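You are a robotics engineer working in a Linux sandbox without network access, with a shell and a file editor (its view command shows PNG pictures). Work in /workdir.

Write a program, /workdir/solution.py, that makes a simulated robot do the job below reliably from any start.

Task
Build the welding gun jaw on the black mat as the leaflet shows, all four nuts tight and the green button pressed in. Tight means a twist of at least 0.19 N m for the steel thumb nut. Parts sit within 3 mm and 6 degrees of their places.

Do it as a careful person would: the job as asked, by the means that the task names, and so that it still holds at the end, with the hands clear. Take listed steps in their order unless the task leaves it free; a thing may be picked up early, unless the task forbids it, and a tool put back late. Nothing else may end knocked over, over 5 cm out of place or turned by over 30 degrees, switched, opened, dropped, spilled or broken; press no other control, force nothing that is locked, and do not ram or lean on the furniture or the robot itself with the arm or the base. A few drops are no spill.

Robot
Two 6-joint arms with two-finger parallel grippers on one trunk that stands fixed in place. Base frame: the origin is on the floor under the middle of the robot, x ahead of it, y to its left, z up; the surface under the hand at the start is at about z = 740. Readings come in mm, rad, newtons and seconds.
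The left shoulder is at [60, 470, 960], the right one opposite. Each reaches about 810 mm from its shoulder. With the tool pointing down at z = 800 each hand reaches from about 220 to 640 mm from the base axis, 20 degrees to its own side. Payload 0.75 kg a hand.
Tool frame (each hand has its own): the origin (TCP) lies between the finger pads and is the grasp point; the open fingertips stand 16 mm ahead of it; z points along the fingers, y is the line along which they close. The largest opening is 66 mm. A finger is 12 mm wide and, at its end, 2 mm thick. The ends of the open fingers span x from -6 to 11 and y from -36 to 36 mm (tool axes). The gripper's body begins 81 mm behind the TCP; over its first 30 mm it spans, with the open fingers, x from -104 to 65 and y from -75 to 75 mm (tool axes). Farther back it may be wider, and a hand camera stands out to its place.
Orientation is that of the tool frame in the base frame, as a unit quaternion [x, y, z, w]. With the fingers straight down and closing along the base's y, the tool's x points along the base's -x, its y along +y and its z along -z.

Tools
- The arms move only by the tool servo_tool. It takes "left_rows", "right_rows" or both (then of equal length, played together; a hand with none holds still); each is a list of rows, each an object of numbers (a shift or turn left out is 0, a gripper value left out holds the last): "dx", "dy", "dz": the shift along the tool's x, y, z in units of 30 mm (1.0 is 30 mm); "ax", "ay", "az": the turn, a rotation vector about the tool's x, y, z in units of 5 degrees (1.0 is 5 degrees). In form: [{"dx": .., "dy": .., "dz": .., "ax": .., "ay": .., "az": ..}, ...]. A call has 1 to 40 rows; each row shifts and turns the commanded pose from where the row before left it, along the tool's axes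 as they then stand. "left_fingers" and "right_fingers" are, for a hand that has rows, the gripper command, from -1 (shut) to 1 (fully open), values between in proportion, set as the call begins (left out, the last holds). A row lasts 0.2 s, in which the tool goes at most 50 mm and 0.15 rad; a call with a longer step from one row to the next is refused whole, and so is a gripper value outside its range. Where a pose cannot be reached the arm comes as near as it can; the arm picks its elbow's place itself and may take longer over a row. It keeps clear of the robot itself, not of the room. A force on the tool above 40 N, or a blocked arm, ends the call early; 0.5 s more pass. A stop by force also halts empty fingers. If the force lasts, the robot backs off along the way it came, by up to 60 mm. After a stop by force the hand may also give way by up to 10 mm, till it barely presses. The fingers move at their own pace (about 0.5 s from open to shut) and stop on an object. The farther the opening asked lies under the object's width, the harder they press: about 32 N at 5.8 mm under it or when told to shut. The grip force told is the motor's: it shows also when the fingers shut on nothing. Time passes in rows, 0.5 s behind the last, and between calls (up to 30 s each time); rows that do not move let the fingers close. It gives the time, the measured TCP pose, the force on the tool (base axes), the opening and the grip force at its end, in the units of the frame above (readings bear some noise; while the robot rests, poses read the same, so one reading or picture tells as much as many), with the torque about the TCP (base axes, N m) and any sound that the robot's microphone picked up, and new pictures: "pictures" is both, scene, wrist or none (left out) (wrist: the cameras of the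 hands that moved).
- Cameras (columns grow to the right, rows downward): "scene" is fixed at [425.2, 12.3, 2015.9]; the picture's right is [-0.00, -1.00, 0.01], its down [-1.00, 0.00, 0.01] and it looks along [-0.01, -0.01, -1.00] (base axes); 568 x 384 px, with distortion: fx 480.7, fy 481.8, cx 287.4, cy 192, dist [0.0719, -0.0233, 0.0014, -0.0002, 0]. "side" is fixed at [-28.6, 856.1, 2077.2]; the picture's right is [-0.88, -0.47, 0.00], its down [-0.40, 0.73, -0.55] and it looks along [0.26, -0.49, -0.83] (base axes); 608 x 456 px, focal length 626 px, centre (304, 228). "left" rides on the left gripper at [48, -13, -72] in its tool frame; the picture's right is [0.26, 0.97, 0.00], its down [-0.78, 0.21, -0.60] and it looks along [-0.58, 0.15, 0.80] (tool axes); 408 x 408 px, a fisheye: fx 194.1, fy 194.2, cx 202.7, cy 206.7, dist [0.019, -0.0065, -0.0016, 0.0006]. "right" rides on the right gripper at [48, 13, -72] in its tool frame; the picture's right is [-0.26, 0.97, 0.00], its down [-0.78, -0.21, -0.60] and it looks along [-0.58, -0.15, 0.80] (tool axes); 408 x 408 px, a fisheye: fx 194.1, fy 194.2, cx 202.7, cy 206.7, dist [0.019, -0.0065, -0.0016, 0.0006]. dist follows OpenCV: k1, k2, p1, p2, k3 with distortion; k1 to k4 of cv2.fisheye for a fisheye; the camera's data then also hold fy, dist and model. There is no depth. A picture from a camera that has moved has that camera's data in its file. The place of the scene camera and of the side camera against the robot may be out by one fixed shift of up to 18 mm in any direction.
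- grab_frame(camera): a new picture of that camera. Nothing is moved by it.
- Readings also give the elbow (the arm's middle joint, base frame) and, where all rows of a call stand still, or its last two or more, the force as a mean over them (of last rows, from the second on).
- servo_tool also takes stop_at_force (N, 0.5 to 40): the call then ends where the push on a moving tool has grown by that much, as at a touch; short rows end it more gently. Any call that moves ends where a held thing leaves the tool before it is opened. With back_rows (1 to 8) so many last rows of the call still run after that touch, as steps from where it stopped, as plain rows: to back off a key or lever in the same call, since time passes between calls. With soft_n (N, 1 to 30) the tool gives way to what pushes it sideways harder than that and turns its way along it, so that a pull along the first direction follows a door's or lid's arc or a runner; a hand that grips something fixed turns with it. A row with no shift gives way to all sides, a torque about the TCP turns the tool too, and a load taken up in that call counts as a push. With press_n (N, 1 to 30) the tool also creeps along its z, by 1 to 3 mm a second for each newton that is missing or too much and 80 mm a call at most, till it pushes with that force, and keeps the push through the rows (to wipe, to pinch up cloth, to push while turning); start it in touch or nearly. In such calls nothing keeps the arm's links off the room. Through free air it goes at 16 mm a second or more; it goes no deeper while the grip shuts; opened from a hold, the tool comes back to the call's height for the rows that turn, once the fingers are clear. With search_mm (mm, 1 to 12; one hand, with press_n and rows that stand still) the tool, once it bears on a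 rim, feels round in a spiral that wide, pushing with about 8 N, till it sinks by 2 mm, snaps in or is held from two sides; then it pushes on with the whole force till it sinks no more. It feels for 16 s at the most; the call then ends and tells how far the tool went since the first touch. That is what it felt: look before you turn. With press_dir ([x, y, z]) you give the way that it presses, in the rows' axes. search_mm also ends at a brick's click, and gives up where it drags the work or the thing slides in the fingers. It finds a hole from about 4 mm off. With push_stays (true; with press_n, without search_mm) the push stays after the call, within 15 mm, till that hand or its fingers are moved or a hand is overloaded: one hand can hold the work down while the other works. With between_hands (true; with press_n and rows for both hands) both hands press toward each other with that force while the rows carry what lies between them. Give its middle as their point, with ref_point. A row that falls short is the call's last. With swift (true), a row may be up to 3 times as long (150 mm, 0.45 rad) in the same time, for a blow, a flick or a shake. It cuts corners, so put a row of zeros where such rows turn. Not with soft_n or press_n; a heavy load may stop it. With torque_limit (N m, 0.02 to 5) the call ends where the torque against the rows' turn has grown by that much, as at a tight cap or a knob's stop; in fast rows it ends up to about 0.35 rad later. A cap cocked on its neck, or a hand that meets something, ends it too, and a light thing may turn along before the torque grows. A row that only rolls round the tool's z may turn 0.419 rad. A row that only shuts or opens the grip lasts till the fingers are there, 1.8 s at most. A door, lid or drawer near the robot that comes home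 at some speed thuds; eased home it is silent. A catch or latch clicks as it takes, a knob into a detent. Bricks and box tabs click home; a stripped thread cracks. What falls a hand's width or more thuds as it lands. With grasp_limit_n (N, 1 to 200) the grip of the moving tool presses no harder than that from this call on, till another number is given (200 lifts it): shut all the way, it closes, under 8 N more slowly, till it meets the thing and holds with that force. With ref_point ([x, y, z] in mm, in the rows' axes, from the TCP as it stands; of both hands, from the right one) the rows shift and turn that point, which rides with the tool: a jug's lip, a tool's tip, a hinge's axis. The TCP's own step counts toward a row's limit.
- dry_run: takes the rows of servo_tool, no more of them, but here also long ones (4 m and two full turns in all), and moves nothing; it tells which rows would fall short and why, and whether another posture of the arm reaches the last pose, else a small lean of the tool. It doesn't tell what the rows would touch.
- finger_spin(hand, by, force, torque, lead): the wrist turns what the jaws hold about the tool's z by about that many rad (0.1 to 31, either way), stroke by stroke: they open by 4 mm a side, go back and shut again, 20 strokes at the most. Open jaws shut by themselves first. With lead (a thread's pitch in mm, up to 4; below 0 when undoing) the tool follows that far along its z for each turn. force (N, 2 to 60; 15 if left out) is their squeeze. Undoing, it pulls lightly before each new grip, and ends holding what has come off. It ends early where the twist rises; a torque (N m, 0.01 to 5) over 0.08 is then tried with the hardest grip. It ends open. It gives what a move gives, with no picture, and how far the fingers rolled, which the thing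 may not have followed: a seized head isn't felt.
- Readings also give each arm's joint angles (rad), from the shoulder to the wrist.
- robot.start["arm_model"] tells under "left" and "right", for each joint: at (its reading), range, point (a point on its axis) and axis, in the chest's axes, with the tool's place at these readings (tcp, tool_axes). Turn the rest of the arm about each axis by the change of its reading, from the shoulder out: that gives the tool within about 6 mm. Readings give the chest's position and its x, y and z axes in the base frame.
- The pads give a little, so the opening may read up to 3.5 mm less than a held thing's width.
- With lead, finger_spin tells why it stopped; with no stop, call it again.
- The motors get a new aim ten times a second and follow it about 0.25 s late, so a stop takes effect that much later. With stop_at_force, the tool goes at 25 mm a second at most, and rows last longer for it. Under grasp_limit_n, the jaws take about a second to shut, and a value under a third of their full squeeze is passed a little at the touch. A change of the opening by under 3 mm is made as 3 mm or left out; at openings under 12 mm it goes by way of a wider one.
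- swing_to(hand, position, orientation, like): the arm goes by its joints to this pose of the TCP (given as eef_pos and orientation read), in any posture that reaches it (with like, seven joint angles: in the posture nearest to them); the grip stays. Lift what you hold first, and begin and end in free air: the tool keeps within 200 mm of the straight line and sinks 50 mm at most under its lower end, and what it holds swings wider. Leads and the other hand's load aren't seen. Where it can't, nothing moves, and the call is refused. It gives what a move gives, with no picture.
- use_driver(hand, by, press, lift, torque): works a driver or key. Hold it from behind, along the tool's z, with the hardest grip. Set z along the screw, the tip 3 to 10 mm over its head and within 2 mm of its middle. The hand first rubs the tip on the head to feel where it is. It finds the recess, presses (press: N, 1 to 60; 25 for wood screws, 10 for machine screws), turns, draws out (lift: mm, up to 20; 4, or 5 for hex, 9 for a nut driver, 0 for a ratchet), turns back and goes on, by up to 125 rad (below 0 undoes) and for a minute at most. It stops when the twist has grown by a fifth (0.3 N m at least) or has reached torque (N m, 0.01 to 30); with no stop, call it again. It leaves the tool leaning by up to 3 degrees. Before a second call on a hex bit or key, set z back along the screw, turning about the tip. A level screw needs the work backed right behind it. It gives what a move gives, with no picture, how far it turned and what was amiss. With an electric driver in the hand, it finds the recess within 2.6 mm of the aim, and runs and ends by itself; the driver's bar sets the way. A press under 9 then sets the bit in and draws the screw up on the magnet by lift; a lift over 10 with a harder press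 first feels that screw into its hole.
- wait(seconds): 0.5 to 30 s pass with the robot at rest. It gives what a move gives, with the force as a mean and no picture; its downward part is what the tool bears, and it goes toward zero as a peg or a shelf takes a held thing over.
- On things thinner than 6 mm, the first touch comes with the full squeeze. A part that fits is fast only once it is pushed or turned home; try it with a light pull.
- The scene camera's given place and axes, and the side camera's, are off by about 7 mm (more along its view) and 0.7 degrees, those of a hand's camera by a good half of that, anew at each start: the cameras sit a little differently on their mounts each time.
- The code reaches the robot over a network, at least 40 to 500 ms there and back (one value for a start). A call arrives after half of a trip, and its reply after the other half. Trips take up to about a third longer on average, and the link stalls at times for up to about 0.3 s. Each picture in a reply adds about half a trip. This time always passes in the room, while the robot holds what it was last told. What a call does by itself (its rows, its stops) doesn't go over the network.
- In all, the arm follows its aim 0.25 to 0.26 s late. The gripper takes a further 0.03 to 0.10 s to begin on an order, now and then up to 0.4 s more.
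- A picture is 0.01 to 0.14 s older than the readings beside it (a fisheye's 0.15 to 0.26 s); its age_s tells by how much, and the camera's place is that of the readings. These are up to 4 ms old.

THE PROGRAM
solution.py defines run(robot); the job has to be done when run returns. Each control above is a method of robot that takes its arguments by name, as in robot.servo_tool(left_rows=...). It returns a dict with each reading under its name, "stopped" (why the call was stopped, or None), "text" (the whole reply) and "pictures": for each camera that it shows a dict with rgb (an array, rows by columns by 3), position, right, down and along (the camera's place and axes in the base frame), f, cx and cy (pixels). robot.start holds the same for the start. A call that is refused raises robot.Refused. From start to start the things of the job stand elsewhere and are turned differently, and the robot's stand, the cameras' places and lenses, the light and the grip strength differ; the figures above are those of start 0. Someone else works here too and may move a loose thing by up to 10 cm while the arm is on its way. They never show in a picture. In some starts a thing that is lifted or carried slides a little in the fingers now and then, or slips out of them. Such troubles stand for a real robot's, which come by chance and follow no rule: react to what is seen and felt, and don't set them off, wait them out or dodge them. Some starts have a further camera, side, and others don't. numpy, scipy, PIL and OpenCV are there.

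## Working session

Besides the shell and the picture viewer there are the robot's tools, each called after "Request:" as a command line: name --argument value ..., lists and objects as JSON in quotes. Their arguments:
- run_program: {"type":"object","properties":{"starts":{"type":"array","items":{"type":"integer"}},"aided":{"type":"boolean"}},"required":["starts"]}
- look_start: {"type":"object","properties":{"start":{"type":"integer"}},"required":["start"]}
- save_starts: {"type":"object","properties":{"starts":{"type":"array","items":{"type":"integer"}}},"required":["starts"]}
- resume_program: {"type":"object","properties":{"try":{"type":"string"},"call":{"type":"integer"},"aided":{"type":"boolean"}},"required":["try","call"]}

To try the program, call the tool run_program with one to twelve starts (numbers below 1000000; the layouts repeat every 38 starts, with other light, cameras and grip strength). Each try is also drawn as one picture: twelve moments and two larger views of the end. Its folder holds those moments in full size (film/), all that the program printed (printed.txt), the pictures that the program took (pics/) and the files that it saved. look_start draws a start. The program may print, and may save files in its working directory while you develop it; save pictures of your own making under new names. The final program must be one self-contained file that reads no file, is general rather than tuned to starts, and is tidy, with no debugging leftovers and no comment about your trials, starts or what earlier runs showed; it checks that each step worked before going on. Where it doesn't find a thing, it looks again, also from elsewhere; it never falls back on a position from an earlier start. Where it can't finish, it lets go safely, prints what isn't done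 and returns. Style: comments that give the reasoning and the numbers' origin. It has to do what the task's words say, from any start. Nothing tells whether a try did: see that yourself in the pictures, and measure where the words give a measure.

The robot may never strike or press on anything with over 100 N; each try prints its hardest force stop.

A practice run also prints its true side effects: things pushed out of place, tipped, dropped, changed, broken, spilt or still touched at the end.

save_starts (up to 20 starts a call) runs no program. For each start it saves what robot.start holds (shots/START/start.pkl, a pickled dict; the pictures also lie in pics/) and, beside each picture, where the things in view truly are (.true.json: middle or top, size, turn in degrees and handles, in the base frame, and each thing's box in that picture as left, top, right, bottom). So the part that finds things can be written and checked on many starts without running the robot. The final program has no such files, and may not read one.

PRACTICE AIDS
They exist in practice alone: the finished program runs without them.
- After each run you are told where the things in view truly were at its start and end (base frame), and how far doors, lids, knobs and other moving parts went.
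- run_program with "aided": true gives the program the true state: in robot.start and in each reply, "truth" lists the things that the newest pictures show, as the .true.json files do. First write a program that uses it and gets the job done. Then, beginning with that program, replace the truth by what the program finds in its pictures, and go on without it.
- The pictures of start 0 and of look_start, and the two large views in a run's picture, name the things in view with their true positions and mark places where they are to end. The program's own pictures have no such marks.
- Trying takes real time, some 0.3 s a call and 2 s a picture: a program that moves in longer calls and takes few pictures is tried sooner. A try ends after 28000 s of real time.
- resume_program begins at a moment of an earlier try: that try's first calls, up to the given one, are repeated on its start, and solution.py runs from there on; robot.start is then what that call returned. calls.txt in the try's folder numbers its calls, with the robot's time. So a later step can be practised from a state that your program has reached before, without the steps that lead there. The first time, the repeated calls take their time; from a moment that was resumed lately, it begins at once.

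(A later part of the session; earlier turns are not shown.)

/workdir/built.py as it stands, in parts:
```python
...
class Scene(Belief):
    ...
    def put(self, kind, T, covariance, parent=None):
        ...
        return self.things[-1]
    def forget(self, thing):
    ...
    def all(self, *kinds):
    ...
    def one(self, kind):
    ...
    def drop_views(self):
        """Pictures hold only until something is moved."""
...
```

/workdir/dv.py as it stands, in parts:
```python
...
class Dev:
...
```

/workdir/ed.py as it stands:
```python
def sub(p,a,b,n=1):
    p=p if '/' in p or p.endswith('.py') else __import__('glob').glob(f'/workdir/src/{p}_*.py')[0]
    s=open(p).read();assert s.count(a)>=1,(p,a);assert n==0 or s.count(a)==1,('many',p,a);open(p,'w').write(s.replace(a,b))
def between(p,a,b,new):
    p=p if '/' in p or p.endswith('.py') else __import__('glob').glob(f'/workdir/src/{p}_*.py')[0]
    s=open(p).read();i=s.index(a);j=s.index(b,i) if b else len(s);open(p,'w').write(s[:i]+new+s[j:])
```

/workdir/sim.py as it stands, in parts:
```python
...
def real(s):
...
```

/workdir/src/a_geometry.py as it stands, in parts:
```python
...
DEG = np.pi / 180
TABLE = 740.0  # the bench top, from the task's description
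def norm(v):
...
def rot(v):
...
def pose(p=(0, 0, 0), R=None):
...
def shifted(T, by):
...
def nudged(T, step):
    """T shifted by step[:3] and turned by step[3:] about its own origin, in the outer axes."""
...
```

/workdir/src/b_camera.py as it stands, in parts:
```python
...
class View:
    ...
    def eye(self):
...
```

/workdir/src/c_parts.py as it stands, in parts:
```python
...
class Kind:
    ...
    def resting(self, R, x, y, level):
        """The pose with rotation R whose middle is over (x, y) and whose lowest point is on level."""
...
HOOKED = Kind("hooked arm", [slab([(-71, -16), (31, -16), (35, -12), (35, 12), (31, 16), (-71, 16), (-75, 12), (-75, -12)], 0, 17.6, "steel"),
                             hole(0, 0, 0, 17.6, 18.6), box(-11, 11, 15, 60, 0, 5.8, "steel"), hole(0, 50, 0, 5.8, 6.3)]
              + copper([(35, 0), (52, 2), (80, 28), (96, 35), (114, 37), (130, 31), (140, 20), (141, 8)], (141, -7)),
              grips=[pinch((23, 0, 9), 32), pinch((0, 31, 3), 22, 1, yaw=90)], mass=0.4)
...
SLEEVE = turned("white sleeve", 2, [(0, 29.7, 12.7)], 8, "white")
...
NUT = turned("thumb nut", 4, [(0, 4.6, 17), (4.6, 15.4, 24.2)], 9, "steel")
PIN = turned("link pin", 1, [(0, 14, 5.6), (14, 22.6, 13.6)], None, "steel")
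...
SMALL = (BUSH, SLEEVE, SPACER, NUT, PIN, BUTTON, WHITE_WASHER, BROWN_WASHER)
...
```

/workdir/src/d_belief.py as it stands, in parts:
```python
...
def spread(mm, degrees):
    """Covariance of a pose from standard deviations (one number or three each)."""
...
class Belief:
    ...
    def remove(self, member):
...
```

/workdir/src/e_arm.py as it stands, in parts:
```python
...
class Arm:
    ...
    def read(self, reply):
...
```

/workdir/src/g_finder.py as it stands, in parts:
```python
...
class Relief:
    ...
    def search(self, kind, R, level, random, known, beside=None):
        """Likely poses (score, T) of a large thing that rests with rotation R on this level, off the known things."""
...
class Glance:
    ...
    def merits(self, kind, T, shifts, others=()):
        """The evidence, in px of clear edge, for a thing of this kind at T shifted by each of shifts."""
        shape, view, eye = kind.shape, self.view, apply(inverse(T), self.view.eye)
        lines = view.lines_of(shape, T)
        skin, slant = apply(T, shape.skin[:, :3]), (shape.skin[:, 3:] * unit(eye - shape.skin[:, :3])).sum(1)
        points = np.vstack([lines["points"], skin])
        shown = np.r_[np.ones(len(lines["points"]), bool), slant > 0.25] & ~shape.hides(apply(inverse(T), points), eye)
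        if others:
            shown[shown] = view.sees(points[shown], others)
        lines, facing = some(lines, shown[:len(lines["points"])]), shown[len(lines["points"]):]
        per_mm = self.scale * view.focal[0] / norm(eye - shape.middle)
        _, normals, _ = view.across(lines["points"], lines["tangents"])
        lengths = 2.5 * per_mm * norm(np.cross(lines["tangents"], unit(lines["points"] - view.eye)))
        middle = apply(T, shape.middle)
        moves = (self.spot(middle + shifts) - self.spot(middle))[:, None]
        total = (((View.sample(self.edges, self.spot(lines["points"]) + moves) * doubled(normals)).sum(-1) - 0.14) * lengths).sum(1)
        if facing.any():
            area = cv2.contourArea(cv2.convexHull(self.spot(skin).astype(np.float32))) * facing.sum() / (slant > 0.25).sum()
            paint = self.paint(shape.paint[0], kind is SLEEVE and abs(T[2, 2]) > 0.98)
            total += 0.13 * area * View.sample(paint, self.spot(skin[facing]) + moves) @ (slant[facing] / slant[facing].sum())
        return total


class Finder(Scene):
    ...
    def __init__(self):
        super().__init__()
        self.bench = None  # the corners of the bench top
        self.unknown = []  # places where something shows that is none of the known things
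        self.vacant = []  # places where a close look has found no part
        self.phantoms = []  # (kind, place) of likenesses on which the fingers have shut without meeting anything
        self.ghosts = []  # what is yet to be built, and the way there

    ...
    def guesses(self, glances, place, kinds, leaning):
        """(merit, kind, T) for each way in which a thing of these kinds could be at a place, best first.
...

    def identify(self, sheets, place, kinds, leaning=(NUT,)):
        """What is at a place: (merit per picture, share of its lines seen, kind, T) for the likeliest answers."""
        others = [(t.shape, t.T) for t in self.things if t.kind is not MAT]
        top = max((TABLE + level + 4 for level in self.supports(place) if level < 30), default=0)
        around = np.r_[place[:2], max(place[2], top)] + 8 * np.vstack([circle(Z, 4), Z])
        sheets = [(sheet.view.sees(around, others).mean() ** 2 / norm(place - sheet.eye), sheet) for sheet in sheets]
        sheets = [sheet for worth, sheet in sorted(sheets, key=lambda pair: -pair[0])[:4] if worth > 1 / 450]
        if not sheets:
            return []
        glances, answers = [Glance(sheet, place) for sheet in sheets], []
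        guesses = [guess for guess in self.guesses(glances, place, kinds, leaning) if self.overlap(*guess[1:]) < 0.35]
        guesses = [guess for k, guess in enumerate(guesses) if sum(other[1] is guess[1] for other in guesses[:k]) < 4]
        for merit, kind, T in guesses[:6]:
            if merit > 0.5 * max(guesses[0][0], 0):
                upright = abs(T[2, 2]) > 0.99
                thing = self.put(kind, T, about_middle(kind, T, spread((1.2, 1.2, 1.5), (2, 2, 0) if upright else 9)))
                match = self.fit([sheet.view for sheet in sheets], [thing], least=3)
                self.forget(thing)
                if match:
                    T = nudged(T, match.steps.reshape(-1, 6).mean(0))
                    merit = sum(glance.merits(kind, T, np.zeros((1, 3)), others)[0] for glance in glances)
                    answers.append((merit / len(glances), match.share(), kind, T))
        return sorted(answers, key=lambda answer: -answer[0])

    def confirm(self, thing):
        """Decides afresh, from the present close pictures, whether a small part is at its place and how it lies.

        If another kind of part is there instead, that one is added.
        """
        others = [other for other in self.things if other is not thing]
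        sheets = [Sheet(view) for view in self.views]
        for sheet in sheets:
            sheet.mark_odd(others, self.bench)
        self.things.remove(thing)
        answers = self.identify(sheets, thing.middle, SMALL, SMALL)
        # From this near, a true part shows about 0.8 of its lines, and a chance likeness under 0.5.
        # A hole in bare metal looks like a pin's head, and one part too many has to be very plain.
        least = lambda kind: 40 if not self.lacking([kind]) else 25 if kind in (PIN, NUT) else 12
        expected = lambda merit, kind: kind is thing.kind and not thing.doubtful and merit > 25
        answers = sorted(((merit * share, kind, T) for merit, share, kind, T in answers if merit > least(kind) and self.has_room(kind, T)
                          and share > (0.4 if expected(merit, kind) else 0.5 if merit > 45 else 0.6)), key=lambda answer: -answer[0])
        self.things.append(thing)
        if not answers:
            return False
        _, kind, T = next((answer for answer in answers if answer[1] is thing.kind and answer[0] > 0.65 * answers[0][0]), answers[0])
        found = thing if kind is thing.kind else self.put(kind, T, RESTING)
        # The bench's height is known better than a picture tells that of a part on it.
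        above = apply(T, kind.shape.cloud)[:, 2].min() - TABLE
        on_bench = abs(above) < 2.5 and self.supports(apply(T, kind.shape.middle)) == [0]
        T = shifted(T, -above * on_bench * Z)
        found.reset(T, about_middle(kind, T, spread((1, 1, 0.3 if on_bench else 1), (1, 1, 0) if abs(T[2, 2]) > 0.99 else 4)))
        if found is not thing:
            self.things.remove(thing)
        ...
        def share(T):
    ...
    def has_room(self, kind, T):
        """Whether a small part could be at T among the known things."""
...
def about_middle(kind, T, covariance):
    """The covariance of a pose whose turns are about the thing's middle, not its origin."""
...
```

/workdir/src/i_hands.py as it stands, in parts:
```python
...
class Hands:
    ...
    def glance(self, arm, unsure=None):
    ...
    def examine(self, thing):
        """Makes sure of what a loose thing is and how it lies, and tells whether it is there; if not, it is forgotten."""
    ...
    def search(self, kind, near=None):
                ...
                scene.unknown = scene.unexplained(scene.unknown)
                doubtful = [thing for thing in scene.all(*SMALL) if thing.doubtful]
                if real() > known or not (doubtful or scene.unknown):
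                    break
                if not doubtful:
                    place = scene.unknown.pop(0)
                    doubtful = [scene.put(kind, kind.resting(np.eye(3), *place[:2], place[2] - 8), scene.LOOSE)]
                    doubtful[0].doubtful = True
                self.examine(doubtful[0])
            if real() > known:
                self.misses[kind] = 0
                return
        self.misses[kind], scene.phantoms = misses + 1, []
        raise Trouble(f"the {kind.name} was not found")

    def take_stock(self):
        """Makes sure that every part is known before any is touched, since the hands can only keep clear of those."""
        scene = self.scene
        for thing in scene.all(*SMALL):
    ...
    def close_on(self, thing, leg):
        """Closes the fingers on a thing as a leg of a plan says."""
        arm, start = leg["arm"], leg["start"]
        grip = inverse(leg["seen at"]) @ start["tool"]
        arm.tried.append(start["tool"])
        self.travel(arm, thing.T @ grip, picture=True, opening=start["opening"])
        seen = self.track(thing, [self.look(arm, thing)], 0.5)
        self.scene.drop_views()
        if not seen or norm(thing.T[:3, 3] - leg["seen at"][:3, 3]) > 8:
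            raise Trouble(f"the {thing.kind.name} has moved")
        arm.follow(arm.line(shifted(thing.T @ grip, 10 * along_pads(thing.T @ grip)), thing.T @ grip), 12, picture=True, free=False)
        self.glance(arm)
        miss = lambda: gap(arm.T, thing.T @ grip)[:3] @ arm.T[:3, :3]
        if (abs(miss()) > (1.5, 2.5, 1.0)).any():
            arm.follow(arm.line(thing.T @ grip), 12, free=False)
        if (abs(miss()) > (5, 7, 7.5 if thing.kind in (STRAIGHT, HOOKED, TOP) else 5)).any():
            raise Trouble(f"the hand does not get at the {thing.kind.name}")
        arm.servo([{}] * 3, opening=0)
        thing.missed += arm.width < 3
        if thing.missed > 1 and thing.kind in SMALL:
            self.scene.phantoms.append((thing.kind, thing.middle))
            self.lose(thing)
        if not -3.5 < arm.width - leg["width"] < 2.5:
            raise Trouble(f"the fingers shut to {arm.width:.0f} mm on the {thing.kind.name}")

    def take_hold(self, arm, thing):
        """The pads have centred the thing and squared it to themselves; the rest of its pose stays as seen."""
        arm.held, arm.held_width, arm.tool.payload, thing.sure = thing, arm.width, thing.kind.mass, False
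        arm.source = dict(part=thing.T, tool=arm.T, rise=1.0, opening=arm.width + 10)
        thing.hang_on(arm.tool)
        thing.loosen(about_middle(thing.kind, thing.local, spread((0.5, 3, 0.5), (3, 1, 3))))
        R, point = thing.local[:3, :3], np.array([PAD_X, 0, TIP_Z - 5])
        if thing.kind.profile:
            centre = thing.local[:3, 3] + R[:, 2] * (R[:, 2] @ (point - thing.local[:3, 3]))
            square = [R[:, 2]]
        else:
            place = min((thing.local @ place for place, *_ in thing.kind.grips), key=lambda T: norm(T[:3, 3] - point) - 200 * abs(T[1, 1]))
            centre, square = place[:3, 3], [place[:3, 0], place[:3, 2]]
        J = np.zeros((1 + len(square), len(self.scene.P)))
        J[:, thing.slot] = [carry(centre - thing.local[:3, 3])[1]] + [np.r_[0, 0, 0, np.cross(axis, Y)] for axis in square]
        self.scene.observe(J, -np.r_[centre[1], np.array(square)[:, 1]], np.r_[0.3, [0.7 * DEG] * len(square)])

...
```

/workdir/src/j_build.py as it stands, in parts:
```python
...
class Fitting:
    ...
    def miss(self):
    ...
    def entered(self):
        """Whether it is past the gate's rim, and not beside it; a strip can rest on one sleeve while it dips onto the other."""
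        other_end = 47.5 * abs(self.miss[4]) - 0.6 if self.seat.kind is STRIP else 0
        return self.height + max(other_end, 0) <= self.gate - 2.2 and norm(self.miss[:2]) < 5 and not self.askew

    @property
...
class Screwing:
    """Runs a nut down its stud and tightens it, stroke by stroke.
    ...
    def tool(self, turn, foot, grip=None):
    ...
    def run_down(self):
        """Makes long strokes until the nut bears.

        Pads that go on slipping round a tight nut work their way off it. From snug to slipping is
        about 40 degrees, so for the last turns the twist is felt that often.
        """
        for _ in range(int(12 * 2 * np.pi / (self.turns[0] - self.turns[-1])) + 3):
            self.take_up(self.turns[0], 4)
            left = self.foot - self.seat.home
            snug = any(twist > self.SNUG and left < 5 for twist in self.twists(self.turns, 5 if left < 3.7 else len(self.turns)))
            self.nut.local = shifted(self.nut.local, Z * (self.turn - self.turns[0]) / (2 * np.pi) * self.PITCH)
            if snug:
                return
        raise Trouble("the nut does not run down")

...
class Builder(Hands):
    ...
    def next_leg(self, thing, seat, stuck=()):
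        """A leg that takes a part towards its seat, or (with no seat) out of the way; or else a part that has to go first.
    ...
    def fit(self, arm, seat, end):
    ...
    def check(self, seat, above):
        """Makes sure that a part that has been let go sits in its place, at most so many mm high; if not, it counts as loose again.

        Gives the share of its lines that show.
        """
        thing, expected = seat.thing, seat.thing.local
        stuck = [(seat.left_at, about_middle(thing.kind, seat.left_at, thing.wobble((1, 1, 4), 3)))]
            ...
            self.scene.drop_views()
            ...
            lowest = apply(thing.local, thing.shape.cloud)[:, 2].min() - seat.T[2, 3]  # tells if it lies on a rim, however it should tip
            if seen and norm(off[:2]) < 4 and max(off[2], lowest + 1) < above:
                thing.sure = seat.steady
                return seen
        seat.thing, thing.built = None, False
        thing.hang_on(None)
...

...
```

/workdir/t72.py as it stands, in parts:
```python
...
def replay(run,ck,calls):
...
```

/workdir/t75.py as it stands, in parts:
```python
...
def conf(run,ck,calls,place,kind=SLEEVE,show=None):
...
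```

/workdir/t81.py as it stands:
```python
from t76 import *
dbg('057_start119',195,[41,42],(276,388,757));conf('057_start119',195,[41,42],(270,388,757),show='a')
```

```bash
cd /workdir && for f in runs/05[67]_start*/log.txt; do echo -n "$f "; grep -o "foot -[0-9.]*" $f | awk '{print $2}' | sort -n | head -3 | tr '\n' ' '; echo; done; grep "foot\|RESULT\|track" runs/057_start143/log.txt | sed -n '/foot/,$p' | cut -c1-60 | head -24
```

```text
runs/056_start100/log.txt -0.1 -0.1 -0.0 
runs/056_start102/log.txt 
runs/056_start103/log.txt 
runs/056_start110/log.txt 
runs/056_start111/log.txt 
runs/056_start82/log.txt 
runs/056_start84/log.txt 
runs/056_start87/log.txt 
runs/056_start91/log.txt 
runs/056_start93/log.txt 
runs/056_start94/log.txt 
runs/056_start98/log.txt 
runs/057_start116/log.txt 
runs/057_start119/log.txt 
runs/057_start121/log.txt 
runs/057_start122/log.txt 
runs/057_start123/log.txt -0.0 -0.0 -0.0 
runs/057_start128/log.txt 
runs/057_start130/log.txt 
runs/057_start134/log.txt 
runs/057_start140/log.txt -1.9 -1.9 -1.6 
runs/057_start143/log.txt -5.1 -4.9 -4.8 
runs/057_start147/log.txt 
runs/057_start150/log.txt -0.3 -0.1 -0.1 
[421 1334s]    foot -3.8 miss [-1.9 -0.  -1.1] base [ 449.  
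[435 1367s]    foot -3.8 miss [-0.   1.1  0.8] base [ 448.8 
[449 1400s]    foot -3.9 miss [ 0.1  0.1 -0.1] base [ 448.6 
[463 1433s]    foot -4.1 miss [-0.1  0.2  0.6] base [ 448.7 
[477 1466s]    foot -4.1 miss [0.3 0.4 0.7] base [ 448.8 -10
[491 1500s]    foot -4.3 miss [0.7 0.6 0.8] base [ 448.7 -10
[505 1534s]    foot -4.8 miss [-0.7  0.3  0.7] base [ 448.7 
[519 1568s]    foot -4.3 miss [-0.2 -0.1 -0.7] base [ 449. -
[533 1601s]    foot -4.3 miss [0.6 0.8 2. ] base [ 448.9 -10
[547 1634s]    foot -4.4 miss [0.5 0.4 1.3] base [ 448.8 -10
[561 1668s]    foot -3.9 miss [ 0.3 -0.2  2.1] base [ 448.4 
[575 1701s]    foot -4.6 miss [ 0.1 -0.1  0.8] base [ 448.  
[589 1734s]    foot -4.8 miss [-0.  -1.2 -0.7] base [ 447.8 
[603 1768s]    foot -4.2 miss [0.3 0.1 0.2] base [ 448.2 -10
[617 1802s]    foot -4.0 miss [ 0.2 -0.4 -0.2] base [ 448.3 
[631 1836s]    foot -4.2 miss [-1.  -0.8 -2.1] base [ 448.1 
[647 1871s]    track thumb nut 0.00
[649 1877s]   RESULT [ -0.64   0.54 -12.33] z 46.7 tilt 1.0 
[654 1891s]    foot -4.1 miss [ 0.2  0.1 -0.3] base [ 447.9 
[668 1925s]    foot -4.3 miss [ 0.7 -0.3  0.2] base [ 447.2 
[682 1958s]    foot -4.9 miss [1.  0.  1.2] base [ 446.4 -10
[696 1991s]    foot -5.1 miss [0.6 1.2 2.3] base [ 445.9 -10
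[710 2025s]    foot -4.3 miss [1.3 0.7 2. ] base [ 445.6 -10
[724 2058s]    foot -4.1 miss [-0.3  0.4  0.1] base [ 445.2 
```

```bash
cd /workdir && cat > p13.py <<'EOF'
from ed import *
sub('j','''        return self.height + max(other_end, 0) <= self.gate - 2.2 and norm(self.miss[:2]) < 5 and not self.askew
''','''        if self.seat.kind is NUT and (norm(self.miss[:2]) > 3 or norm(self.miss[3:5]) > 5 * DEG):  # it sinks too little for that to tell
            return False
        return self.height + max(other_end, 0) <= self.gate - 2.2 and norm(self.miss[:2]) < 5 and not self.askew
''')
sub('j','''            left = self.foot - self.seat.home
            snug =''','''            left = self.foot - self.seat.home
            if left < -3:
                break
            snug =''')
sub('j','''            if seen and norm(off[:2]) < 4 and max(off[2], lowest + 1) < above:
                thing.sure = seat.steady
                return seen
''','''            # Upside down, a nut slides down its stud, and its head ends lower than a tight one's by the collar's 4.6 mm.
            inverted = seat.kind is NUT and not seat.twist and thing.local[2, 3] < seat.home - 2.3
            if seen and norm(off[:2]) < 4 and max(off[2], lowest + 1) < above and not inverted:
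                thing.sure = seat.steady
                return seen
        if inverted:
            thing.local = thing.local @ pose(2 * Screwing.HEAD * Z, rot(Y * np.pi))
''')
sub('g','''share > (0.4 if expected(merit, kind) else 0.5 if merit > 45 else 0.6))''','''share > (0.4 if expected(merit, kind) else 0.5 if merit > 45 or sought(kind) else 0.6))''')
EOF
grep -n "confirm" runs/057_start121/log.txt | grep -i "pin" | cut -c1-220 | head -30; grep -n "TROUBLE\|LACK" runs/057_start121/log.txt | cut -c1-60,400-900 | head; ls runs/057_start121 | tr '\n' ' '
```

```text
7:[32 138s]   confirm white sleeve False [388.  13. 750.] [('pin', 27, 0.97, 2), ('pin', 13, 0.46, 155), ('pin', 12, 0.45, 33), ('nut', 6, 0.22, 120)] cpu0.9
10:[34 146s]   confirm link pin False [490. 233. 748.] [('pin', 31, 0.54, 67), ('nut', 28, 0.42, 71), ('nut', 25, 0.29, 108), ('nut', 22, 0.24, 54), ('nut', 21, 0.38, 55), ('pin', 19, 0.41, 89)] cpu0.6
14:[36 153s]   confirm link pin False [581. 379. 776.] [('sleeve', 44, 0.69, 1)] cpu0.3
17:[38 162s]   confirm link pin False [364.  98. 753.] [('pin', 16, 0.47, 26), ('pin', 12, 0.48, 149), ('nut', 12, 0.3, 118), ('pin', 10, 0.4, 128)] cpu1.0
20:[40 170s]   confirm link pin False [458. 290. 759.] [] cpu0.7
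23:[42 176s]   confirm link pin False [512. 318. 771.] [('pin', 3, 0.48, 147), ('pin', 1, 0.26, 180)] cpu1.0
26:[44 185s]   confirm link pin False [648. 394. 751.] [] cpu0.1
29:[48 200s]   confirm link pin False [ 640. -242.  751.] [] cpu0.7
32:[52 214s]   confirm link pin False [414. 370. 751.] [('nut', 26, 0.39, 50), ('pin', 21, 0.46, 143), ('nut', 18, 0.35, 123), ('nut', 18, 0.33, 83), ('pin', 17, 0.46, 59), ('nut', 11, 0.39, 62)] cpu0.8
35:[56 229s]   confirm link pin False [ 714. -272.  751.] [] cpu0.1
70:[95 380s]   confirm link pin False [ 369. -344.  761.] [('washer', 9, 0.31, 50), ('pin', 2, 0.4, 147), ('washer', -1, 0.33, 40)] cpu0.7
73:[97 390s]   confirm link pin False [ 726. -280.  751.] [] cpu0.1
76:[99 396s]   confirm link pin False [ 652. -318.  751.] [] cpu0.5
79:[101 403s]   confirm link pin False [ 702. -324.  751.] [] cpu0.6
82:[105 417s]   confirm link pin False [520. 390. 759.] [] cpu1.0
85:[109 431s]   confirm link pin False [ 674. -246.  751.] [] cpu0.1
88:[113 447s]   confirm link pin False [356. 230. 751.] [] cpu0.5
91:[115 456s]   confirm link pin False [395. -12. 774.] [] cpu0.5
94:[117 467s]   confirm link pin False [363. 429. 773.] [('pin', 0, 0.29, 71), ('pin', -8, 0.23, 105)] cpu0.5
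97:[119 473s]   confirm link pin False [363. 399. 773.] [] cpu0.6
100:[123 487s]   confirm link pin False [ 746. -360.  751.] [] cpu0.6
103:[125 497s]   confirm link pin False [ 412. -322.  759.] [('washer', 15, 0.47, 63), ('nut', 11, 0.42, 58), ('nut', 10, 0.47, 60)] cpu1.0
106:[127 504s]   confirm link pin False [ 412. -264.  759.] [('nut', 5, 0.39, 56), ('nut', 4, 0.4, 55), ('spacer', 1, 0.46, 55)] cpu0.7
109:[131 518s]   confirm link pin False [468. 444. 759.] [] cpu0.7
112:[135 532s]   confirm link pin False [ 434. -248.  759.] [('pin', 8, 0.85, 33), ('washer', 5, 0.73, 67)] cpu0.9
115:[137 540s]   confirm link pin False [ 376. -250.  759.] [('pin', 10, 0.92, 32)] cpu1.1
118:[139 550s]   confirm link pin False [ 724. -220.  751.] [] cpu0.6
121:[141 560s]   confirm link pin False [ 422. -342.  759.] [('washer', 7, 0.34, 33), ('washer', 4, 0.31, 52)] cpu0.6
124:[143 567s]   confirm link pin False [ 388. -272.  751.] [('pin', 14, 0.45, 98), ('nut', 14, 0.4, 28), ('nut', 10, 0.36, 112), ('nut', 5, 0.37, 50), ('spacer', 4, 0.51, 96), ('nut', 0, 0.41, 55)] cpu1.3
127:[145 577s]   confirm link pin False [ 306. -570.  759.] [('pin', 4, 0.2, 66), ('pin', -1, 0.24, 87)] cpu0.2
1:[28 90s] [('plate', [558, 110, 774]), ('mat', [557, 46, 74'spacer', [356, 170, 748]), ('bush', [350, 359, 773]), ('washer', [632, 363, 768]), ('washer', [633, 439, 768]), ('washer', [578, 289, 767]), ('sleeve', [513, 425, 773]), ('nut', [667, 504, 747]), ('washer', [633, 288, 767]), ('button', [717, 399, 748]), ('sleeve', [388, 13, 750]), ('pin', [490, 233, 748])] LACK []
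176:[199 785s]   TROUBLE the link pin was not found
380:[325 1150s]   TROUBLE the left hand was stopped: stopped
759:[633 2211s]   TROUBLE the link pin was not found
calls.txt cf_30.pkl cf_32.pkl cf_34.pkl cf_36.pkl cf_38.pkl cf_40.pkl cf_42.pkl cf_44.pkl cf_48.pkl cf_52.pkl cf_56.pkl ck_207_807.0.pkl ck_222_851.8.pkl ck_237_888.5.pkl ck_262_964.6.pkl ck_276_999.9.pkl ck_306_1090.2.pkl ck_316_1119.8.pkl ck_353_1236.0.pkl ck_368_1275.4.pkl ck_382_1311.7.pkl ck_409_1392.0.pkl ck_443_1492.8.pkl ck_456_1528.7.pkl ck_690_2410.3.pkl film film.png log.txt moves.pkl o000.jpg o001.jpg o002.jpg o003.jpg o004.jpg o005.jpg o006.jpg o007.jpg o008.jpg o009.jpg o010.jpg o011.jpg o012.jpg o013.jpg o014.jpg o015.jpg o016.jpg o017.jpg o018.jpg o019.jpg o020.jpg o021.jpg o022.jpg o023.jpg o024.jpg o025.jpg o026.jpg o027.jpg o028.jpg o029.jpg o030.jpg o031.jpg o032.jpg o033.jpg o034.jpg o035.jpg o036.jpg o037.jpg o038.jpg o039.jpg o040.jpg o041.jpg o042.jpg o043.jpg o044.jpg o045.jpg o046.jpg o047.jpg o048.jpg o049.jpg o050.jpg o051.jpg o052.jpg o053.jpg o054.jpg o055.jpg o056.jpg o057.jpg o058.jpg o059.jpg o060.jpg o061.jpg o062.jpg o063.jpg o064.jpg o065.jpg o066.jpg o067.jpg o068.jpg o069.jpg o070.jpg o071.jpg o072.jpg o073.jpg o074.jpg o075.jpg o076.jpg o077.jpg o078.jpg o079.jpg o080.jpg o081.jpg o082.jpg o083.jpg o084.jpg o085.jpg o086.jpg o087.jpg o088.jpg o089.jpg o090.jpg o091.jpg o092.jpg o093.jpg o094.jpg o095.jpg o096.jpg o097.jpg o098.jpg o099.jpg o100.jpg o101.jpg o102.jpg o103.jpg o104.jpg o105.jpg o106.jpg o107.jpg o108.jpg o109.jpg o110.jpg o111.jpg o112.jpg o113.jpg o114.jpg o115.jpg o116.jpg o117.jpg o118.jpg o119.jpg o120.jpg o121.jpg o122.jpg o123.jpg o124.jpg o125.jpg o126.jpg o127.jpg o128.jpg o129.jpg o130.jpg o131.jpg o132.jpg o133.jpg o134.jpg o135.jpg o136.jpg o137.jpg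 o138.jpg o139.jpg o140.jpg o141.jpg o142.jpg o143.jpg o144.jpg o145.jpg o146.jpg o147.jpg o148.jpg o149.jpg o150.jpg o151.jpg o152.jpg o153.jpg o154.jpg o155.jpg o156.jpg o157.jpg o158.jpg o159.jpg o160.jpg o161.jpg o162.jpg o163.jpg o164.jpg o165.jpg o166.jpg o167.jpg o168.jpg o169.jpg o170.jpg o171.jpg o172.jpg o173.jpg o174.jpg o175.jpg o176.jpg o177.jpg o178.jpg o179.jpg o180.jpg o181.jpg o182.jpg o183.jpg o184.jpg o185.jpg o186.jpg o187.jpg o188.jpg o189.jpg o190.jpg o191.jpg o192.jpg o193.jpg o194.jpg o195.jpg o196.jpg o197.jpg o198.jpg o199.jpg o200.jpg o201.jpg o202.jpg o203.jpg o204.jpg o205.jpg o206.jpg o207.jpg o208.jpg o209.jpg o210.jpg o211.jpg o212.jpg o213.jpg o214.jpg o215.jpg o216.jpg o217.jpg o218.jpg o219.jpg o220.jpg o221.jpg o222.jpg o223.jpg o224.jpg o225.jpg o226.jpg o227.jpg o228.jpg o229.jpg o230.jpg o231.jpg o232.jpg o233.jpg o234.jpg o235.jpg o236.jpg o237.jpg o238.jpg o239.jpg o240.jpg o241.jpg o242.jpg o243.jpg o244.jpg o245.jpg o246.jpg o247.jpg o248.jpg o249.jpg o250.jpg o251.jpg o252.jpg o253.jpg o254.jpg o255.jpg o256.jpg o257.jpg o258.jpg o259.jpg o260.jpg o261.jpg o262.jpg o263.jpg o264.jpg o265.jpg o266.jpg o267.jpg o268.jpg o269.jpg o270.jpg o271.jpg o272.jpg o273.jpg o274.jpg o275.jpg o276.jpg o277.jpg o278.jpg o279.jpg o280.jpg o281.jpg o282.jpg o283.jpg o284.jpg o285.jpg o286.jpg o287.jpg o288.jpg o289.jpg o290.jpg o291.jpg o292.jpg o293.jpg o294.jpg o295.jpg o296.jpg o297.jpg o298.jpg o299.jpg o300.jpg o301.jpg o302.jpg o303.jpg o304.jpg o305.jpg o306.jpg o307.jpg o308.jpg o309.jpg o310.jpg o311.jpg o312.jpg o313.jpg o314.jpg o315.jpg o316.jpg o317.jpg o318.jpg o319.jpg o320.jpg o321.jpg o322.jpg o323.jpg o324.jpg o325.jpg o326.jpg o327.jpg o328.jpg o329.jpg o330.jpg o331.jpg o332.jpg o333.jpg o334.jpg o335.jpg o336.jpg o337.jpg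 o338.jpg o339.jpg o340.jpg o341.jpg o342.jpg o343.jpg o344.jpg o345.jpg o346.jpg o347.jpg o348.jpg o349.jpg o350.jpg o351.jpg o352.jpg o353.jpg o354.jpg o355.jpg o356.jpg o357.jpg o358.jpg o359.jpg o360.jpg o361.jpg o362.jpg o363.jpg o364.jpg o365.jpg o366.jpg o367.jpg o368.jpg o369.jpg o370.jpg o371.jpg o372.jpg o373.jpg o374.jpg o375.jpg o376.jpg o377.jpg o378.jpg o379.jpg o380.jpg o381.jpg o382.jpg o383.jpg o384.jpg o385.jpg o386.jpg o387.jpg o388.jpg o389.jpg o390.jpg o391.jpg o392.jpg o393.jpg o394.jpg o395.jpg o396.jpg o397.jpg o398.jpg o399.jpg o400.jpg o401.jpg o402.jpg o403.jpg o404.jpg o405.jpg o406.jpg o407.jpg o408.jpg o409.jpg o410.jpg o411.jpg o412.jpg o413.jpg o414.jpg o415.jpg o416.jpg o417.jpg o418.jpg o419.jpg o420.jpg o421.jpg o422.jpg o423.jpg o424.jpg o425.jpg o426.jpg o427.jpg o428.jpg o429.jpg o430.jpg o431.jpg o432.jpg o433.jpg o434.jpg o435.jpg o436.jpg o437.jpg o438.jpg o439.jpg o440.jpg o441.jpg o442.jpg o443.jpg o444.jpg o445.jpg o446.jpg o447.jpg o448.jpg o449.jpg o450.jpg o451.jpg o452.jpg o453.jpg o454.jpg o455.jpg o456.jpg o457.jpg o458.jpg o459.jpg o460.jpg o461.jpg o462.jpg o463.jpg o464.jpg o465.jpg o466.jpg o467.jpg o468.jpg o469.jpg o470.jpg o471.jpg o472.jpg o473.jpg o474.jpg o475.jpg o476.jpg o477.jpg o478.jpg o479.jpg o480.jpg o481.jpg o482.jpg o483.jpg o484.jpg o485.jpg o486.jpg o487.jpg o488.jpg o489.jpg o490.jpg o491.jpg o492.jpg o493.jpg o494.jpg o495.jpg o496.jpg o497.jpg o498.jpg o499.jpg o500.jpg o501.jpg o502.jpg o503.jpg o504.jpg o505.jpg o506.jpg o507.jpg pics printed.txt solution.py survey.pkl 
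```

```bash
cd /workdir && sed -i '$d' p13.py && python3 p13.py && sed -n 222,240p src/g_finder.py && grep -n "missed\|doubtful\|legs" src/d_belief.py src/f_eyes.py dv.py && python3 t81.py 2>&1 | tail -20; grep -n "confirm white sleeve" runs/057_start119/log.txt | cut -c1-200 | awk '/\[2[5-8][0-9]\. 3[7-9]/'
```

```text
    def spot(self, points):
        return (self.view.pixels(points) - self.centre) * self.scale + self.HALF

    def paint(self, name, standing):
        """How much each pixel's colour speaks for a thing of this paint."""
        if (name, standing) not in self.paints:
            fits = likeness(self.tint, name)
            # Bare metal mirrors its surroundings, so a wall that doesn't stand out says little against it. A sleeve
            # that stands is told by its top; one that lies would be mistaken for any bright edge, were its colour waived.
            doubt = 0.15 if name == "steel" else 0.4 * (1 - fits * self.pale * standing)
            self.paints[name, standing] = ((fits * self.odd * (1 + doubt) - doubt - 0.5 * (1 - fits) * self.odd) * self.free).astype(np.float32)
        return self.paints[name, standing]

    def merits(self, kind, T, shifts, others=()):
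        """The evidence, in px of clear edge, for a thing of this kind at T shifted by each of shifts."""
        shape, view, eye = kind.shape, self.view, apply(inverse(T), self.view.eye)
        lines = view.lines_of(shape, T)
        skin, slant = apply(T, shape.skin[:, :3]), (shape.skin[:, 3:] * unit(eye - shape.skin[:, :3])).sum(1)
        points = np.vstack([lines["points"], skin])
src/d_belief.py:71:        self.doubtful = False  # it may be a chance likeness
src/d_belief.py:73:        self.missed = 0  # how often the fingers have shut on nothing where it seemed to be
src/d_belief.py:74:        self.legs = 0  # how often it has been put down on the bench
dv.py:110:    B.__dict__.setdefault('misses',{});B.__dict__.setdefault('swivels',0);[t.__dict__.setdefault('legs',0) for t in B.scene.things];[(a.__dict__.setdefault('tried',[]),a.__dict__.setdefault('source',None)) for a in B.arms]
dv.py:113:    B.scene.__dict__.setdefault('vacant',[]);B.scene.__dict__.setdefault('phantoms',[]);[t.__dict__.setdefault('missed',0) for t in B.scene.things];B.scene.__dict__.setdefault('ghosts',[]);[t.__dict__.setdefault('doubtful',False) for t in B.scene.things];B.__dict__.setdefault('lost',[]);B.__dict__.setdefault('found_at',flat_pose(125,50,2.6,np.pi));B.__dict__.setdefault('upset',False)
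supports [np.float64(5.5), np.float64(17.0)] gate [np.float32(296.1512), np.float32(335.84583)]
[267.43 391.66 739.83] [ 0. -0.  1.]
29 [271.5 383.5 760.4] [0. 0. 1.] 0.1875
27 [271.5 385.  758.3] [-0.75  0.43  0.5 ] 0.2875
17 [271.5 388.  763.2] [-0.87  0.5   0.  ] 0.0
5 [270.  389.5 761.4] [0.53 0.   0.85] 0.0
id 13 0.54 [272.3 385.7 755.7] [-0.66  0.52  0.54]
id 7 0.44 [273.5 388.  762.5] [-0.84  0.38 -0.38]
id 7 0.31 [269.3 383.6 761.5] [ 0. -0.  1.]
[0 0s]   confirm white sleeve False [270. 388. 764.] [('nut', 22, 0.48, 58), ('nut', 21, 0.44, 54), ('nut', 18, 0.44, 33), ('sleeve', 16, 0.48, 1), ('nut', 16, 0.51, 108), ('pin', 15, 0.53, 25)] cpu1.1
057_start119 [41, 42] False [270. 388. 764.] [('nut', 22, 0.48, 58, array([271., 390., 757.])), ('nut', 21, 0.44, 54, array([271., 391., 757.])), ('nut', 18, 0.44, 33, array([274., 392., 755.])), ('sleeve', 16, 0.48, 1, array([272., 389., 755.]))]
23:[42 187s]   confirm white sleeve False [276. 388. 757.] [('nut', 28, 0.42, 55), ('nut', 25, 0.44, 59), ('pin', 20, 0.5, 61), ('nut', 18, 0.52, 106), ('nut', 17, 0.41, 33), ('pin', 10, 0.45, 118)] c
319:[311 1218s]   confirm white sleeve False [280. 394. 769.] [('nut', 25, 0.45, 33), ('pin', 18, 0.56, 160), ('nut', 18, 0.48, 87), ('sleeve', 15, 0.54, 1), ('nut', 14, 0.5, 140), ('nut', 11, 0.5, 55
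```

```bash
cd /workdir && grep -n "bores" src/a_geometry.py && cat > p14.py <<'EOF'
from ed import *
sub('g','''    def identify(self, sheets, place, kinds, leaning=(NUT,)):''','''    def in_bore(self, glances, place, others):
        """Guesses for a sleeve in the hooked arm's wide bore, which lets it lean by about 25 degrees and hides half of it."""
        grid = np.array(list(itertools.product((-2, 0, 2), (-2, 0, 2), (0,))))
        for arm in self.all(HOOKED):
            if not arm.built and norm((arm.T[:3, 3] - place)[:2]) < 20:
                turns = [rot(Z * yaw * DEG) @ rot(Y * 25 * DEG) for yaw in range(0, 360, 30)]
                poses = [SLEEVE.resting(R, *(arm.T[:3, 3] + 8 * R[:, 2])[:2], arm.T[2, 3]) for R in turns]
                merits = np.array([sum(glance.merits(SLEEVE, T, grid, others) for glance in glances) for T in poses])
                yield merits.max(), SLEEVE, shifted(poses[merits.max(1).argmax()], grid[merits.max(0).argmax()])

    def identify(self, sheets, place, kinds, leaning=(NUT,)):''')
sub('g','''        for merit, kind, T in guesses[:6]:
            if merit > 0.5 * max(guesses[0][0], 0):
                upright = abs(T[2, 2]) > 0.99
                thing = self.put(kind, T, about_middle(kind, T, spread((1.2, 1.2, 1.5), (2, 2, 0) if upright else 9)))
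                match = self.fit([sheet.view for sheet in sheets], [thing], least=3)
                self.forget(thing)
                if match:
                    T = nudged(T, match.steps.reshape(-1, 6).mean(0))
                    merit = sum(glance.merits(kind, T, np.zeros((1, 3)), others)[0] for glance in glances)
                    answers.append((merit / len(glances), match.share(), kind, T))
''','''        guesses = [guess for guess in guesses[:6] if guess[0] > 0.5 * max(guesses[0][0], 0)]
        guesses += [guess for guess in self.in_bore(glances, place, others) if SLEEVE in kinds and guess[0] > 0]
        for _, kind, T in guesses:
            upright = abs(T[2, 2]) > 0.99
            thing = self.put(kind, T, about_middle(kind, T, spread((1.2, 1.2, 1.5), (2, 2, 0) if upright else 9)))
            match = self.fit([sheet.view for sheet in sheets], [thing], least=3)
            self.forget(thing)
            if match:
                T = nudged(T, match.steps.reshape(-1, 6).mean(0))
                merit = sum(glance.merits(kind, T, np.zeros((1, 3)), others)[0] for glance in glances)
                answers.append((merit / len(glances), match.share(), kind, T))
''')
sub('g','kind is SLEEVE and abs(T[2, 2]) > 0.98)','kind is SLEEVE and abs(T[2, 2]) > 0.87)')
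EOF
python3 p14.py && cat > t83.py <<'EOF'
from t76 import *
Dev.log=open('/dev/null','w')
for calls,pl in (([41,42],(276,388,757)),([41,42],(270,388,757)),([310,311],(280,394,769))):
    conf('057_start119',195,calls,pl)
EOF
python3 t83.py; grep -n "confirm" runs/057_start119/log.txt | cut -c1-120 | awk '/\[2[3-9][0-9]\. +(3[6-9]|4[01])/'
```

```text
189:        self.bores = [p.bore for p in pieces if p.bore]
200:        for x, y, _, _, radius in self.bores:
215:        for x, y, _, _, radius in self.bores:
057_start119 [41, 42] True [268. 391. 755.] [('sleeve', 28, 0.69, 30, array([268., 391., 755.])), ('nut', 27, 0.43, 55, array([271., 392., 758.])), ('nut', 23, 0.44, 57, array([271., 391., 757.])), ('nut', 17, 0.41, 33, array([270., 391., 755.]))]
057_start119 [41, 42] True [268. 391. 755.] [('sleeve', 28, 0.67, 30, array([268., 391., 755.])), ('nut', 22, 0.48, 58, array([271., 390., 757.])), ('nut', 21, 0.44, 54, array([271., 391., 757.])), ('nut', 18, 0.44, 33, array([274., 392., 755.]))]
057_start119 [310, 311] True [269. 390. 755.] [('sleeve', 32, 0.8, 25, array([269., 390., 755.])), ('nut', 23, 0.48, 31, array([273., 394., 756.])), ('pin', 17, 0.62, 158, array([271., 389., 759.])), ('nut', 17, 0.49, 87, array([271., 391., 756.]))]
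23:[42 187s]   confirm white sleeve False [276. 388. 757.] [('nut', 28, 0.42, 55), ('nut', 25, 0.44, 59), ('pin', 20, 0.
109:[124 522s]   confirm white sleeve False [271. 367. 777.] [('pin', 3, 0.33, 55), ('pin', 2, 0.27, 84)] cpu0.5
272:[261 1020s]   confirm white sleeve False [284. 360. 763.] [('pin', 11, 0.63, 34), ('pin', 6, 0.28, 147), ('washer', 
319:[311 1218s]   confirm white sleeve False [280. 394. 769.] [('nut', 25, 0.45, 33), ('pin', 18, 0.56, 160), ('nut', 18
343:[327 1295s]   confirm white sleeve False [271. 367. 777.] [('pin', 6, 0.33, 85)] cpu0.7
```

```bash
cd /workdir && cat > p15.py <<'EOF'
from ed import *
sub('d','''        self.missed = 0  # how often the fingers have shut on nothing where it seemed to be
''','''        self.faint = False  # it shows too little to be sure of, and the fingers are to tell
        self.unseen = 0  # how often it hasn't shown from where the hand stands to take it
        self.missed = 0  # how often the fingers have shut on nothing where it seemed to be
''')
sub('g','''        self.phantoms = []''','''        self.hunches = []  # (worth, kind, T) of what has shown there, but too faintly
        self.phantoms = []''')
between('g','''        answers = self.identify(sheets, thing.middle, SMALL, SMALL)
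''','''        _, kind, T = next((answer for answer in answers if answer[1] is thing.kind''','''        answers = [answer for answer in self.identify(sheets, thing.middle, SMALL, SMALL) if self.has_room(*answer[2:])]
        self.things.append(thing)

        def plain(merit, share, kind, _):
            """From this near, a true part shows about 0.8 of its lines, and a chance likeness under 0.5.

            A hole in bare metal looks like a pin's head, and one part too many has to be very plain.
            """
            if kind is thing.kind and not thing.doubtful and share > 0.4 and merit > (10 if thing.faint else 25):
                return True
            return merit > (25 if kind in (PIN, NUT) else 12) and share > (0.5 if merit > 45 else 0.6) and (merit > 40 or kind in lacking)

        if not any(plain(*answer) for answer in answers):
            self.hunches += [(merit * share, kind, T) for merit, share, kind, T in answers if share > 0.45]
            return False
        answers = sorted(((merit * share, *rest) for merit, share, *rest in answers if plain(merit, share, *rest)), key=lambda answer: -answer[0])
''')
sub('g','''        self.things.remove(thing)
        answers = [answer for''','''        self.things.remove(thing)
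        lacking = self.lacking(SMALL)
        answers = [answer for''')
sub('i','''                self.examine(doubtful[0])
            if real() > known:
''','''                self.examine(doubtful[0])
            # The longer nothing plain turns up, the fainter a likeness is worth a try.
            hunches = [hunch for hunch in scene.hunches if hunch[1] is kind and hunch[0] > (15, 11, 7)[k] and scene.has_room(*hunch[1:])]
            if real() == known and hunches:
                hunch = max(hunches, key=lambda hunch: hunch[0])
                scene.hunches = [other for other in scene.hunches if other is not hunch]
                thing = scene.put(kind, hunch[2], about_middle(kind, hunch[2], scene.LOOSE))
                thing.sure, thing.faint = False, True
            if real() > known:
''')
sub('i','''        if not seen or norm(thing.T[:3, 3] - leg["seen at"][:3, 3]) > 8:
''','''        thing.unseen += not seen  # a second time, it has just been found again from two other sides
        if not seen and thing.unseen % 2 and not thing.faint or norm(thing.T[:3, 3] - leg["seen at"][:3, 3]) > 8:
''')
sub('i','''        thing.missed += arm.width < 3
''','''        fits = -3.5 < arm.width - leg["width"] < 2.5
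        thing.missed += arm.width < 3 or thing.faint and not fits
''')
sub('i','''        if not -3.5 < arm.width - leg["width"] < 2.5:
''','''        if not fits:
''')
sub('i','''        arm.held, arm.held_width, arm.tool.payload, thing.sure = thing, arm.width, thing.kind.mass, False
''','''        arm.held, arm.held_width, arm.tool.payload = thing, arm.width, thing.kind.mass
        thing.sure = thing.faint = False
''')
EOF
python3 p15.py; sed -i "s/B.scene.__dict__.setdefault('vacant',\[\]);/B.scene.__dict__.setdefault('vacant',[]);B.scene.__dict__.setdefault('hunches',[]);[(t.__dict__.setdefault('faint',False),t.__dict__.setdefault('unseen',0)) for t in B.scene.things];/" dv.py; sed -n '/def confirm/,/def turn_about/p' src/g_finder.py; grep -n "confirm" dv.py; python3 t83.py; python3 t82.py
```

```text
    def confirm(self, thing):
        """Decides afresh, from the present close pictures, whether a small part is at its place and how it lies.

        If another kind of part is there instead, that one is added.
        """
        others = [other for other in self.things if other is not thing]
        sheets = [Sheet(view) for view in self.views]
        for sheet in sheets:
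            sheet.mark_odd(others, self.bench)
        self.things.remove(thing)
        lacking = self.lacking(SMALL)
        answers = [answer for answer in self.identify(sheets, thing.middle, SMALL, SMALL) if self.has_room(*answer[2:])]
        self.things.append(thing)

        def plain(merit, share, kind, _):
            """From this near, a true part shows about 0.8 of its lines, and a chance likeness under 0.5.

            A hole in bare metal looks like a pin's head, and one part too many has to be very plain.
            """
            if kind is thing.kind and not thing.doubtful and share > 0.4 and merit > (10 if thing.faint else 25):
                return True
            return merit > (25 if kind in (PIN, NUT) else 12) and share > (0.5 if merit > 45 else 0.6) and (merit > 40 or kind in lacking)

        if not any(plain(*answer) for answer in answers):
            self.hunches += [(merit * share, kind, T) for merit, share, kind, T in answers if share > 0.45]
            return False
        answers = sorted(((merit * share, *rest) for merit, share, *rest in answers if plain(merit, share, *rest)), key=lambda answer: -answer[0])
        _, kind, T = next((answer for answer in answers if answer[1] is thing.kind and answer[0] > 0.65 * answers[0][0]), answers[0])
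        found = thing if kind is thing.kind else self.put(kind, T, RESTING)
        # The bench's height is known better than a picture tells that of a part on it.
        above = apply(T, kind.shape.cloud)[:, 2].min() - TABLE
        on_bench = abs(above) < 2.5 and self.supports(apply(T, kind.shape.middle)) == [0]
        T = shifted(T, -above * on_bench * Z)
        found.reset(T, about_middle(kind, T, spread((1, 1, 0.3 if on_bench else 1), (1, 1, 0) if abs(T[2, 2]) > 0.99 else 4)))
        if found is not thing:
            self.things.remove(thing)
        if match := self.fit(self.views, [found], least=3):
            match.keep()
        if found is not thing:
            self.things.append(thing)
        found.doubtful = False
        return found is thing

    def turn_about(self, thing):
76:spy(Finder,'confirm',lambda s,r,dt,t:say('  confirm',t.kind.name,r,t.middle.round(),[(k.name.split()[1],round(float(m)),round(float(sh),2),round(np.arccos(T[2,2])/DEG)) for m,sh,k,T in s.answers],f'cpu{dt:.1f}'))
94:spy(Finder,'confirm',None,_cf)
057_start119 [41, 42] True [268. 391. 755.] [('sleeve', 28, 0.69, 30, array([268., 391., 755.])), ('nut', 27, 0.43, 55, array([271., 392., 758.])), ('nut', 23, 0.44, 57, array([271., 391., 757.])), ('nut', 17, 0.41, 33, array([270., 391., 755.]))]
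057_start119 [41, 42] True [268. 391. 755.] [('sleeve', 28, 0.67, 30, array([268., 391., 755.])), ('nut', 22, 0.48, 58, array([271., 390., 757.])), ('nut', 21, 0.44, 54, array([271., 391., 757.])), ('nut', 18, 0.44, 33, array([274., 392., 755.]))]
057_start119 [310, 311] True [269. 390. 755.] [('sleeve', 32, 0.8, 25, array([269., 390., 755.])), ('nut', 23, 0.48, 31, array([273., 394., 756.])), ('pin', 17, 0.62, 158, array([271., 389., 759.])), ('nut', 17, 0.49, 87, array([271., 391., 756.]))]
057_start143 [403, 404] True [407. -33. 752.] [0.96 0.26 0.  ] [('nut', 73, 0.77, [0.97, 0.26, 0.0]), ('nut', 59, 0.7, [-0.96, -0.28, 0.04]), ('nut', 46, 0.57, [-0.35, -0.68, 0.65]), ('nut', 45, 0.53, [0.0, 0.01, 1.0])]
057_start143 [29, 30] True [407. -33. 752.] [0.96 0.26 0.01] [('nut', 63, 0.71, [0.97, 0.25, -0.04]), ('nut', 60, 0.63, [-0.96, -0.27, 0.01]), ('nut', 51, 0.57, [-0.1, -0.75, 0.65]), ('nut', 37, 0.54, [-0.01, -0.0, 1.0])]
```

```bash
cd /workdir && cat > p16.py <<'EOF'
from ed import *
sub('i','''        thing.unseen += not seen  # a second time, it has just been found again from two other sides
        if not seen and thing.unseen % 2 and not thing.faint or norm(thing.T[:3, 3] - leg["seen at"][:3, 3]) > 8:
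''','''        thing.unseen = 0 if seen else thing.unseen + 1  # by the second time, it has been found again from two other sides
        if thing.unseen == 1 or norm(thing.T[:3, 3] - leg["seen at"][:3, 3]) > 8:
''')
sub('i','''        thing.sure = thing.faint = False
''','''        thing.sure, thing.faint, self.scene.hunches = False, False, []
''')
sub('d',"how often it hasn't shown from","how often in a row it hasn't shown from")
EOF
python3 p16.py; cat > t84.py <<'EOF'
from t75 import *
Dev.log=open('/dev/null','w')
B,vs=replay('057_start119',195,[310,311]);S=B.scene
t=S.put(SLEEVE,SLEEVE.resting(np.eye(3),280,394,761),S.LOOSE);t.doubtful=True
print(S.confirm(t),t.middle);S.drop_views();Dev.log=sys.stdout
leg,h=B.next_leg(t,B.seats[2]);print(h,leg and (leg['arm'].side,leg['cost'],leg['start']['tool'].round(2),leg['start']['opening'],leg['start']['rise']))
Dev.log=open('/dev/null','w')
for f in sorted(glob.glob('runs/05[67]_start*/log.txt')):
    run=f.split('/')[1];L=open(f).read();m=re.search(r'\[(\d+) \d+s\] SEAT 6 ',L)
    if not m: continue
    c=int(m[1])
    if not glob.glob(f'runs/{run}/ck_{c}_*'): continue
    B,vs=replay(run,c,range(c+1,c+5));S=B.scene
    if len(vs)<2: continue
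    S.views=vs[:2];h=S.one(HOOKED)
    for t in S.all(SLEEVE): S.forget(t)
    t=S.put(SLEEVE,SLEEVE.resting(np.eye(3),*h.T[:2,3],TABLE+5),S.LOOSE);t.doubtful=True
    r=S.confirm(t);print(run,r,[(k.name.split()[1],round(float(m)),round(float(sh),2),round(np.arccos(T[2,2])/DEG)) for m,sh,k,T in S.answers if k is SLEEVE][:2],[(round(w),k.name) for w,k,_ in S.hunches if w>7],flush=True)
EOF
python3 t84.py
```

```text
True [269.29 390.25 755.34]
[0 0s]   plan left g0 cost 1.27 tilt 18 q6 5 open 29 rise 0.0  -> GOAL [407.  27. 751.] tilt 7 q6 -7 open 29 rise 0.0  cpu0.4
None ('left', np.float64(1.2657392056093506), array([[ -0.82,   0.5 ,  -0.26, 278.7 ],
       [  0.48,   0.86,   0.15, 384.77],
       [  0.3 ,   0.  ,  -0.95, 775.59],
       [  0.  ,   0.  ,   0.  ,   1.  ]]), np.float64(28.7), 0.04614560091488329)
056_start100 False [('sleeve', -2, 0.31, 16)] [(13, 'black spacer')]
056_start103 False [] [(14, 'black spacer'), (8, 'black spacer')]
056_start110 False [] [(12, 'black spacer')]
056_start111 False [('sleeve', 2, 0.3, 25)] [(8, 'black spacer')]
056_start82 False [] [(11, 'black spacer')]
056_start87 False [('sleeve', -7, 0.27, 24)] [(12, 'thumb nut'), (13, 'black spacer')]
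056_start91 False [] [(15, 'black spacer')]
056_start93 False [] [(14, 'black spacer')]
056_start94 False [('sleeve', 0, 0.32, 27)] []
056_start98 False [('sleeve', 2, 0.35, 26)] []
057_start116 False [('sleeve', 2, 0.36, 29)] [(13, 'thumb nut'), (9, 'black spacer')]
057_start121 False [] [(13, 'black spacer')]
057_start122 False [] []
057_start123 False [] [(10, 'black spacer'), (10, 'black spacer')]
057_start128 False [('sleeve', 2, 0.36, 29)] []
057_start130 False [] []
057_start134 False [('sleeve', 1, 0.29, 25)] [(9, 'thumb nut')]
057_start140 False [] [(10, 'black spacer')]
057_start143 False [] [(13, 'black spacer')]
057_start147 False [('sleeve', 5, 0.32, 25)] [(9, 'black spacer')]
057_start150 False [('sleeve', 3, 0.32, 29)] []
```

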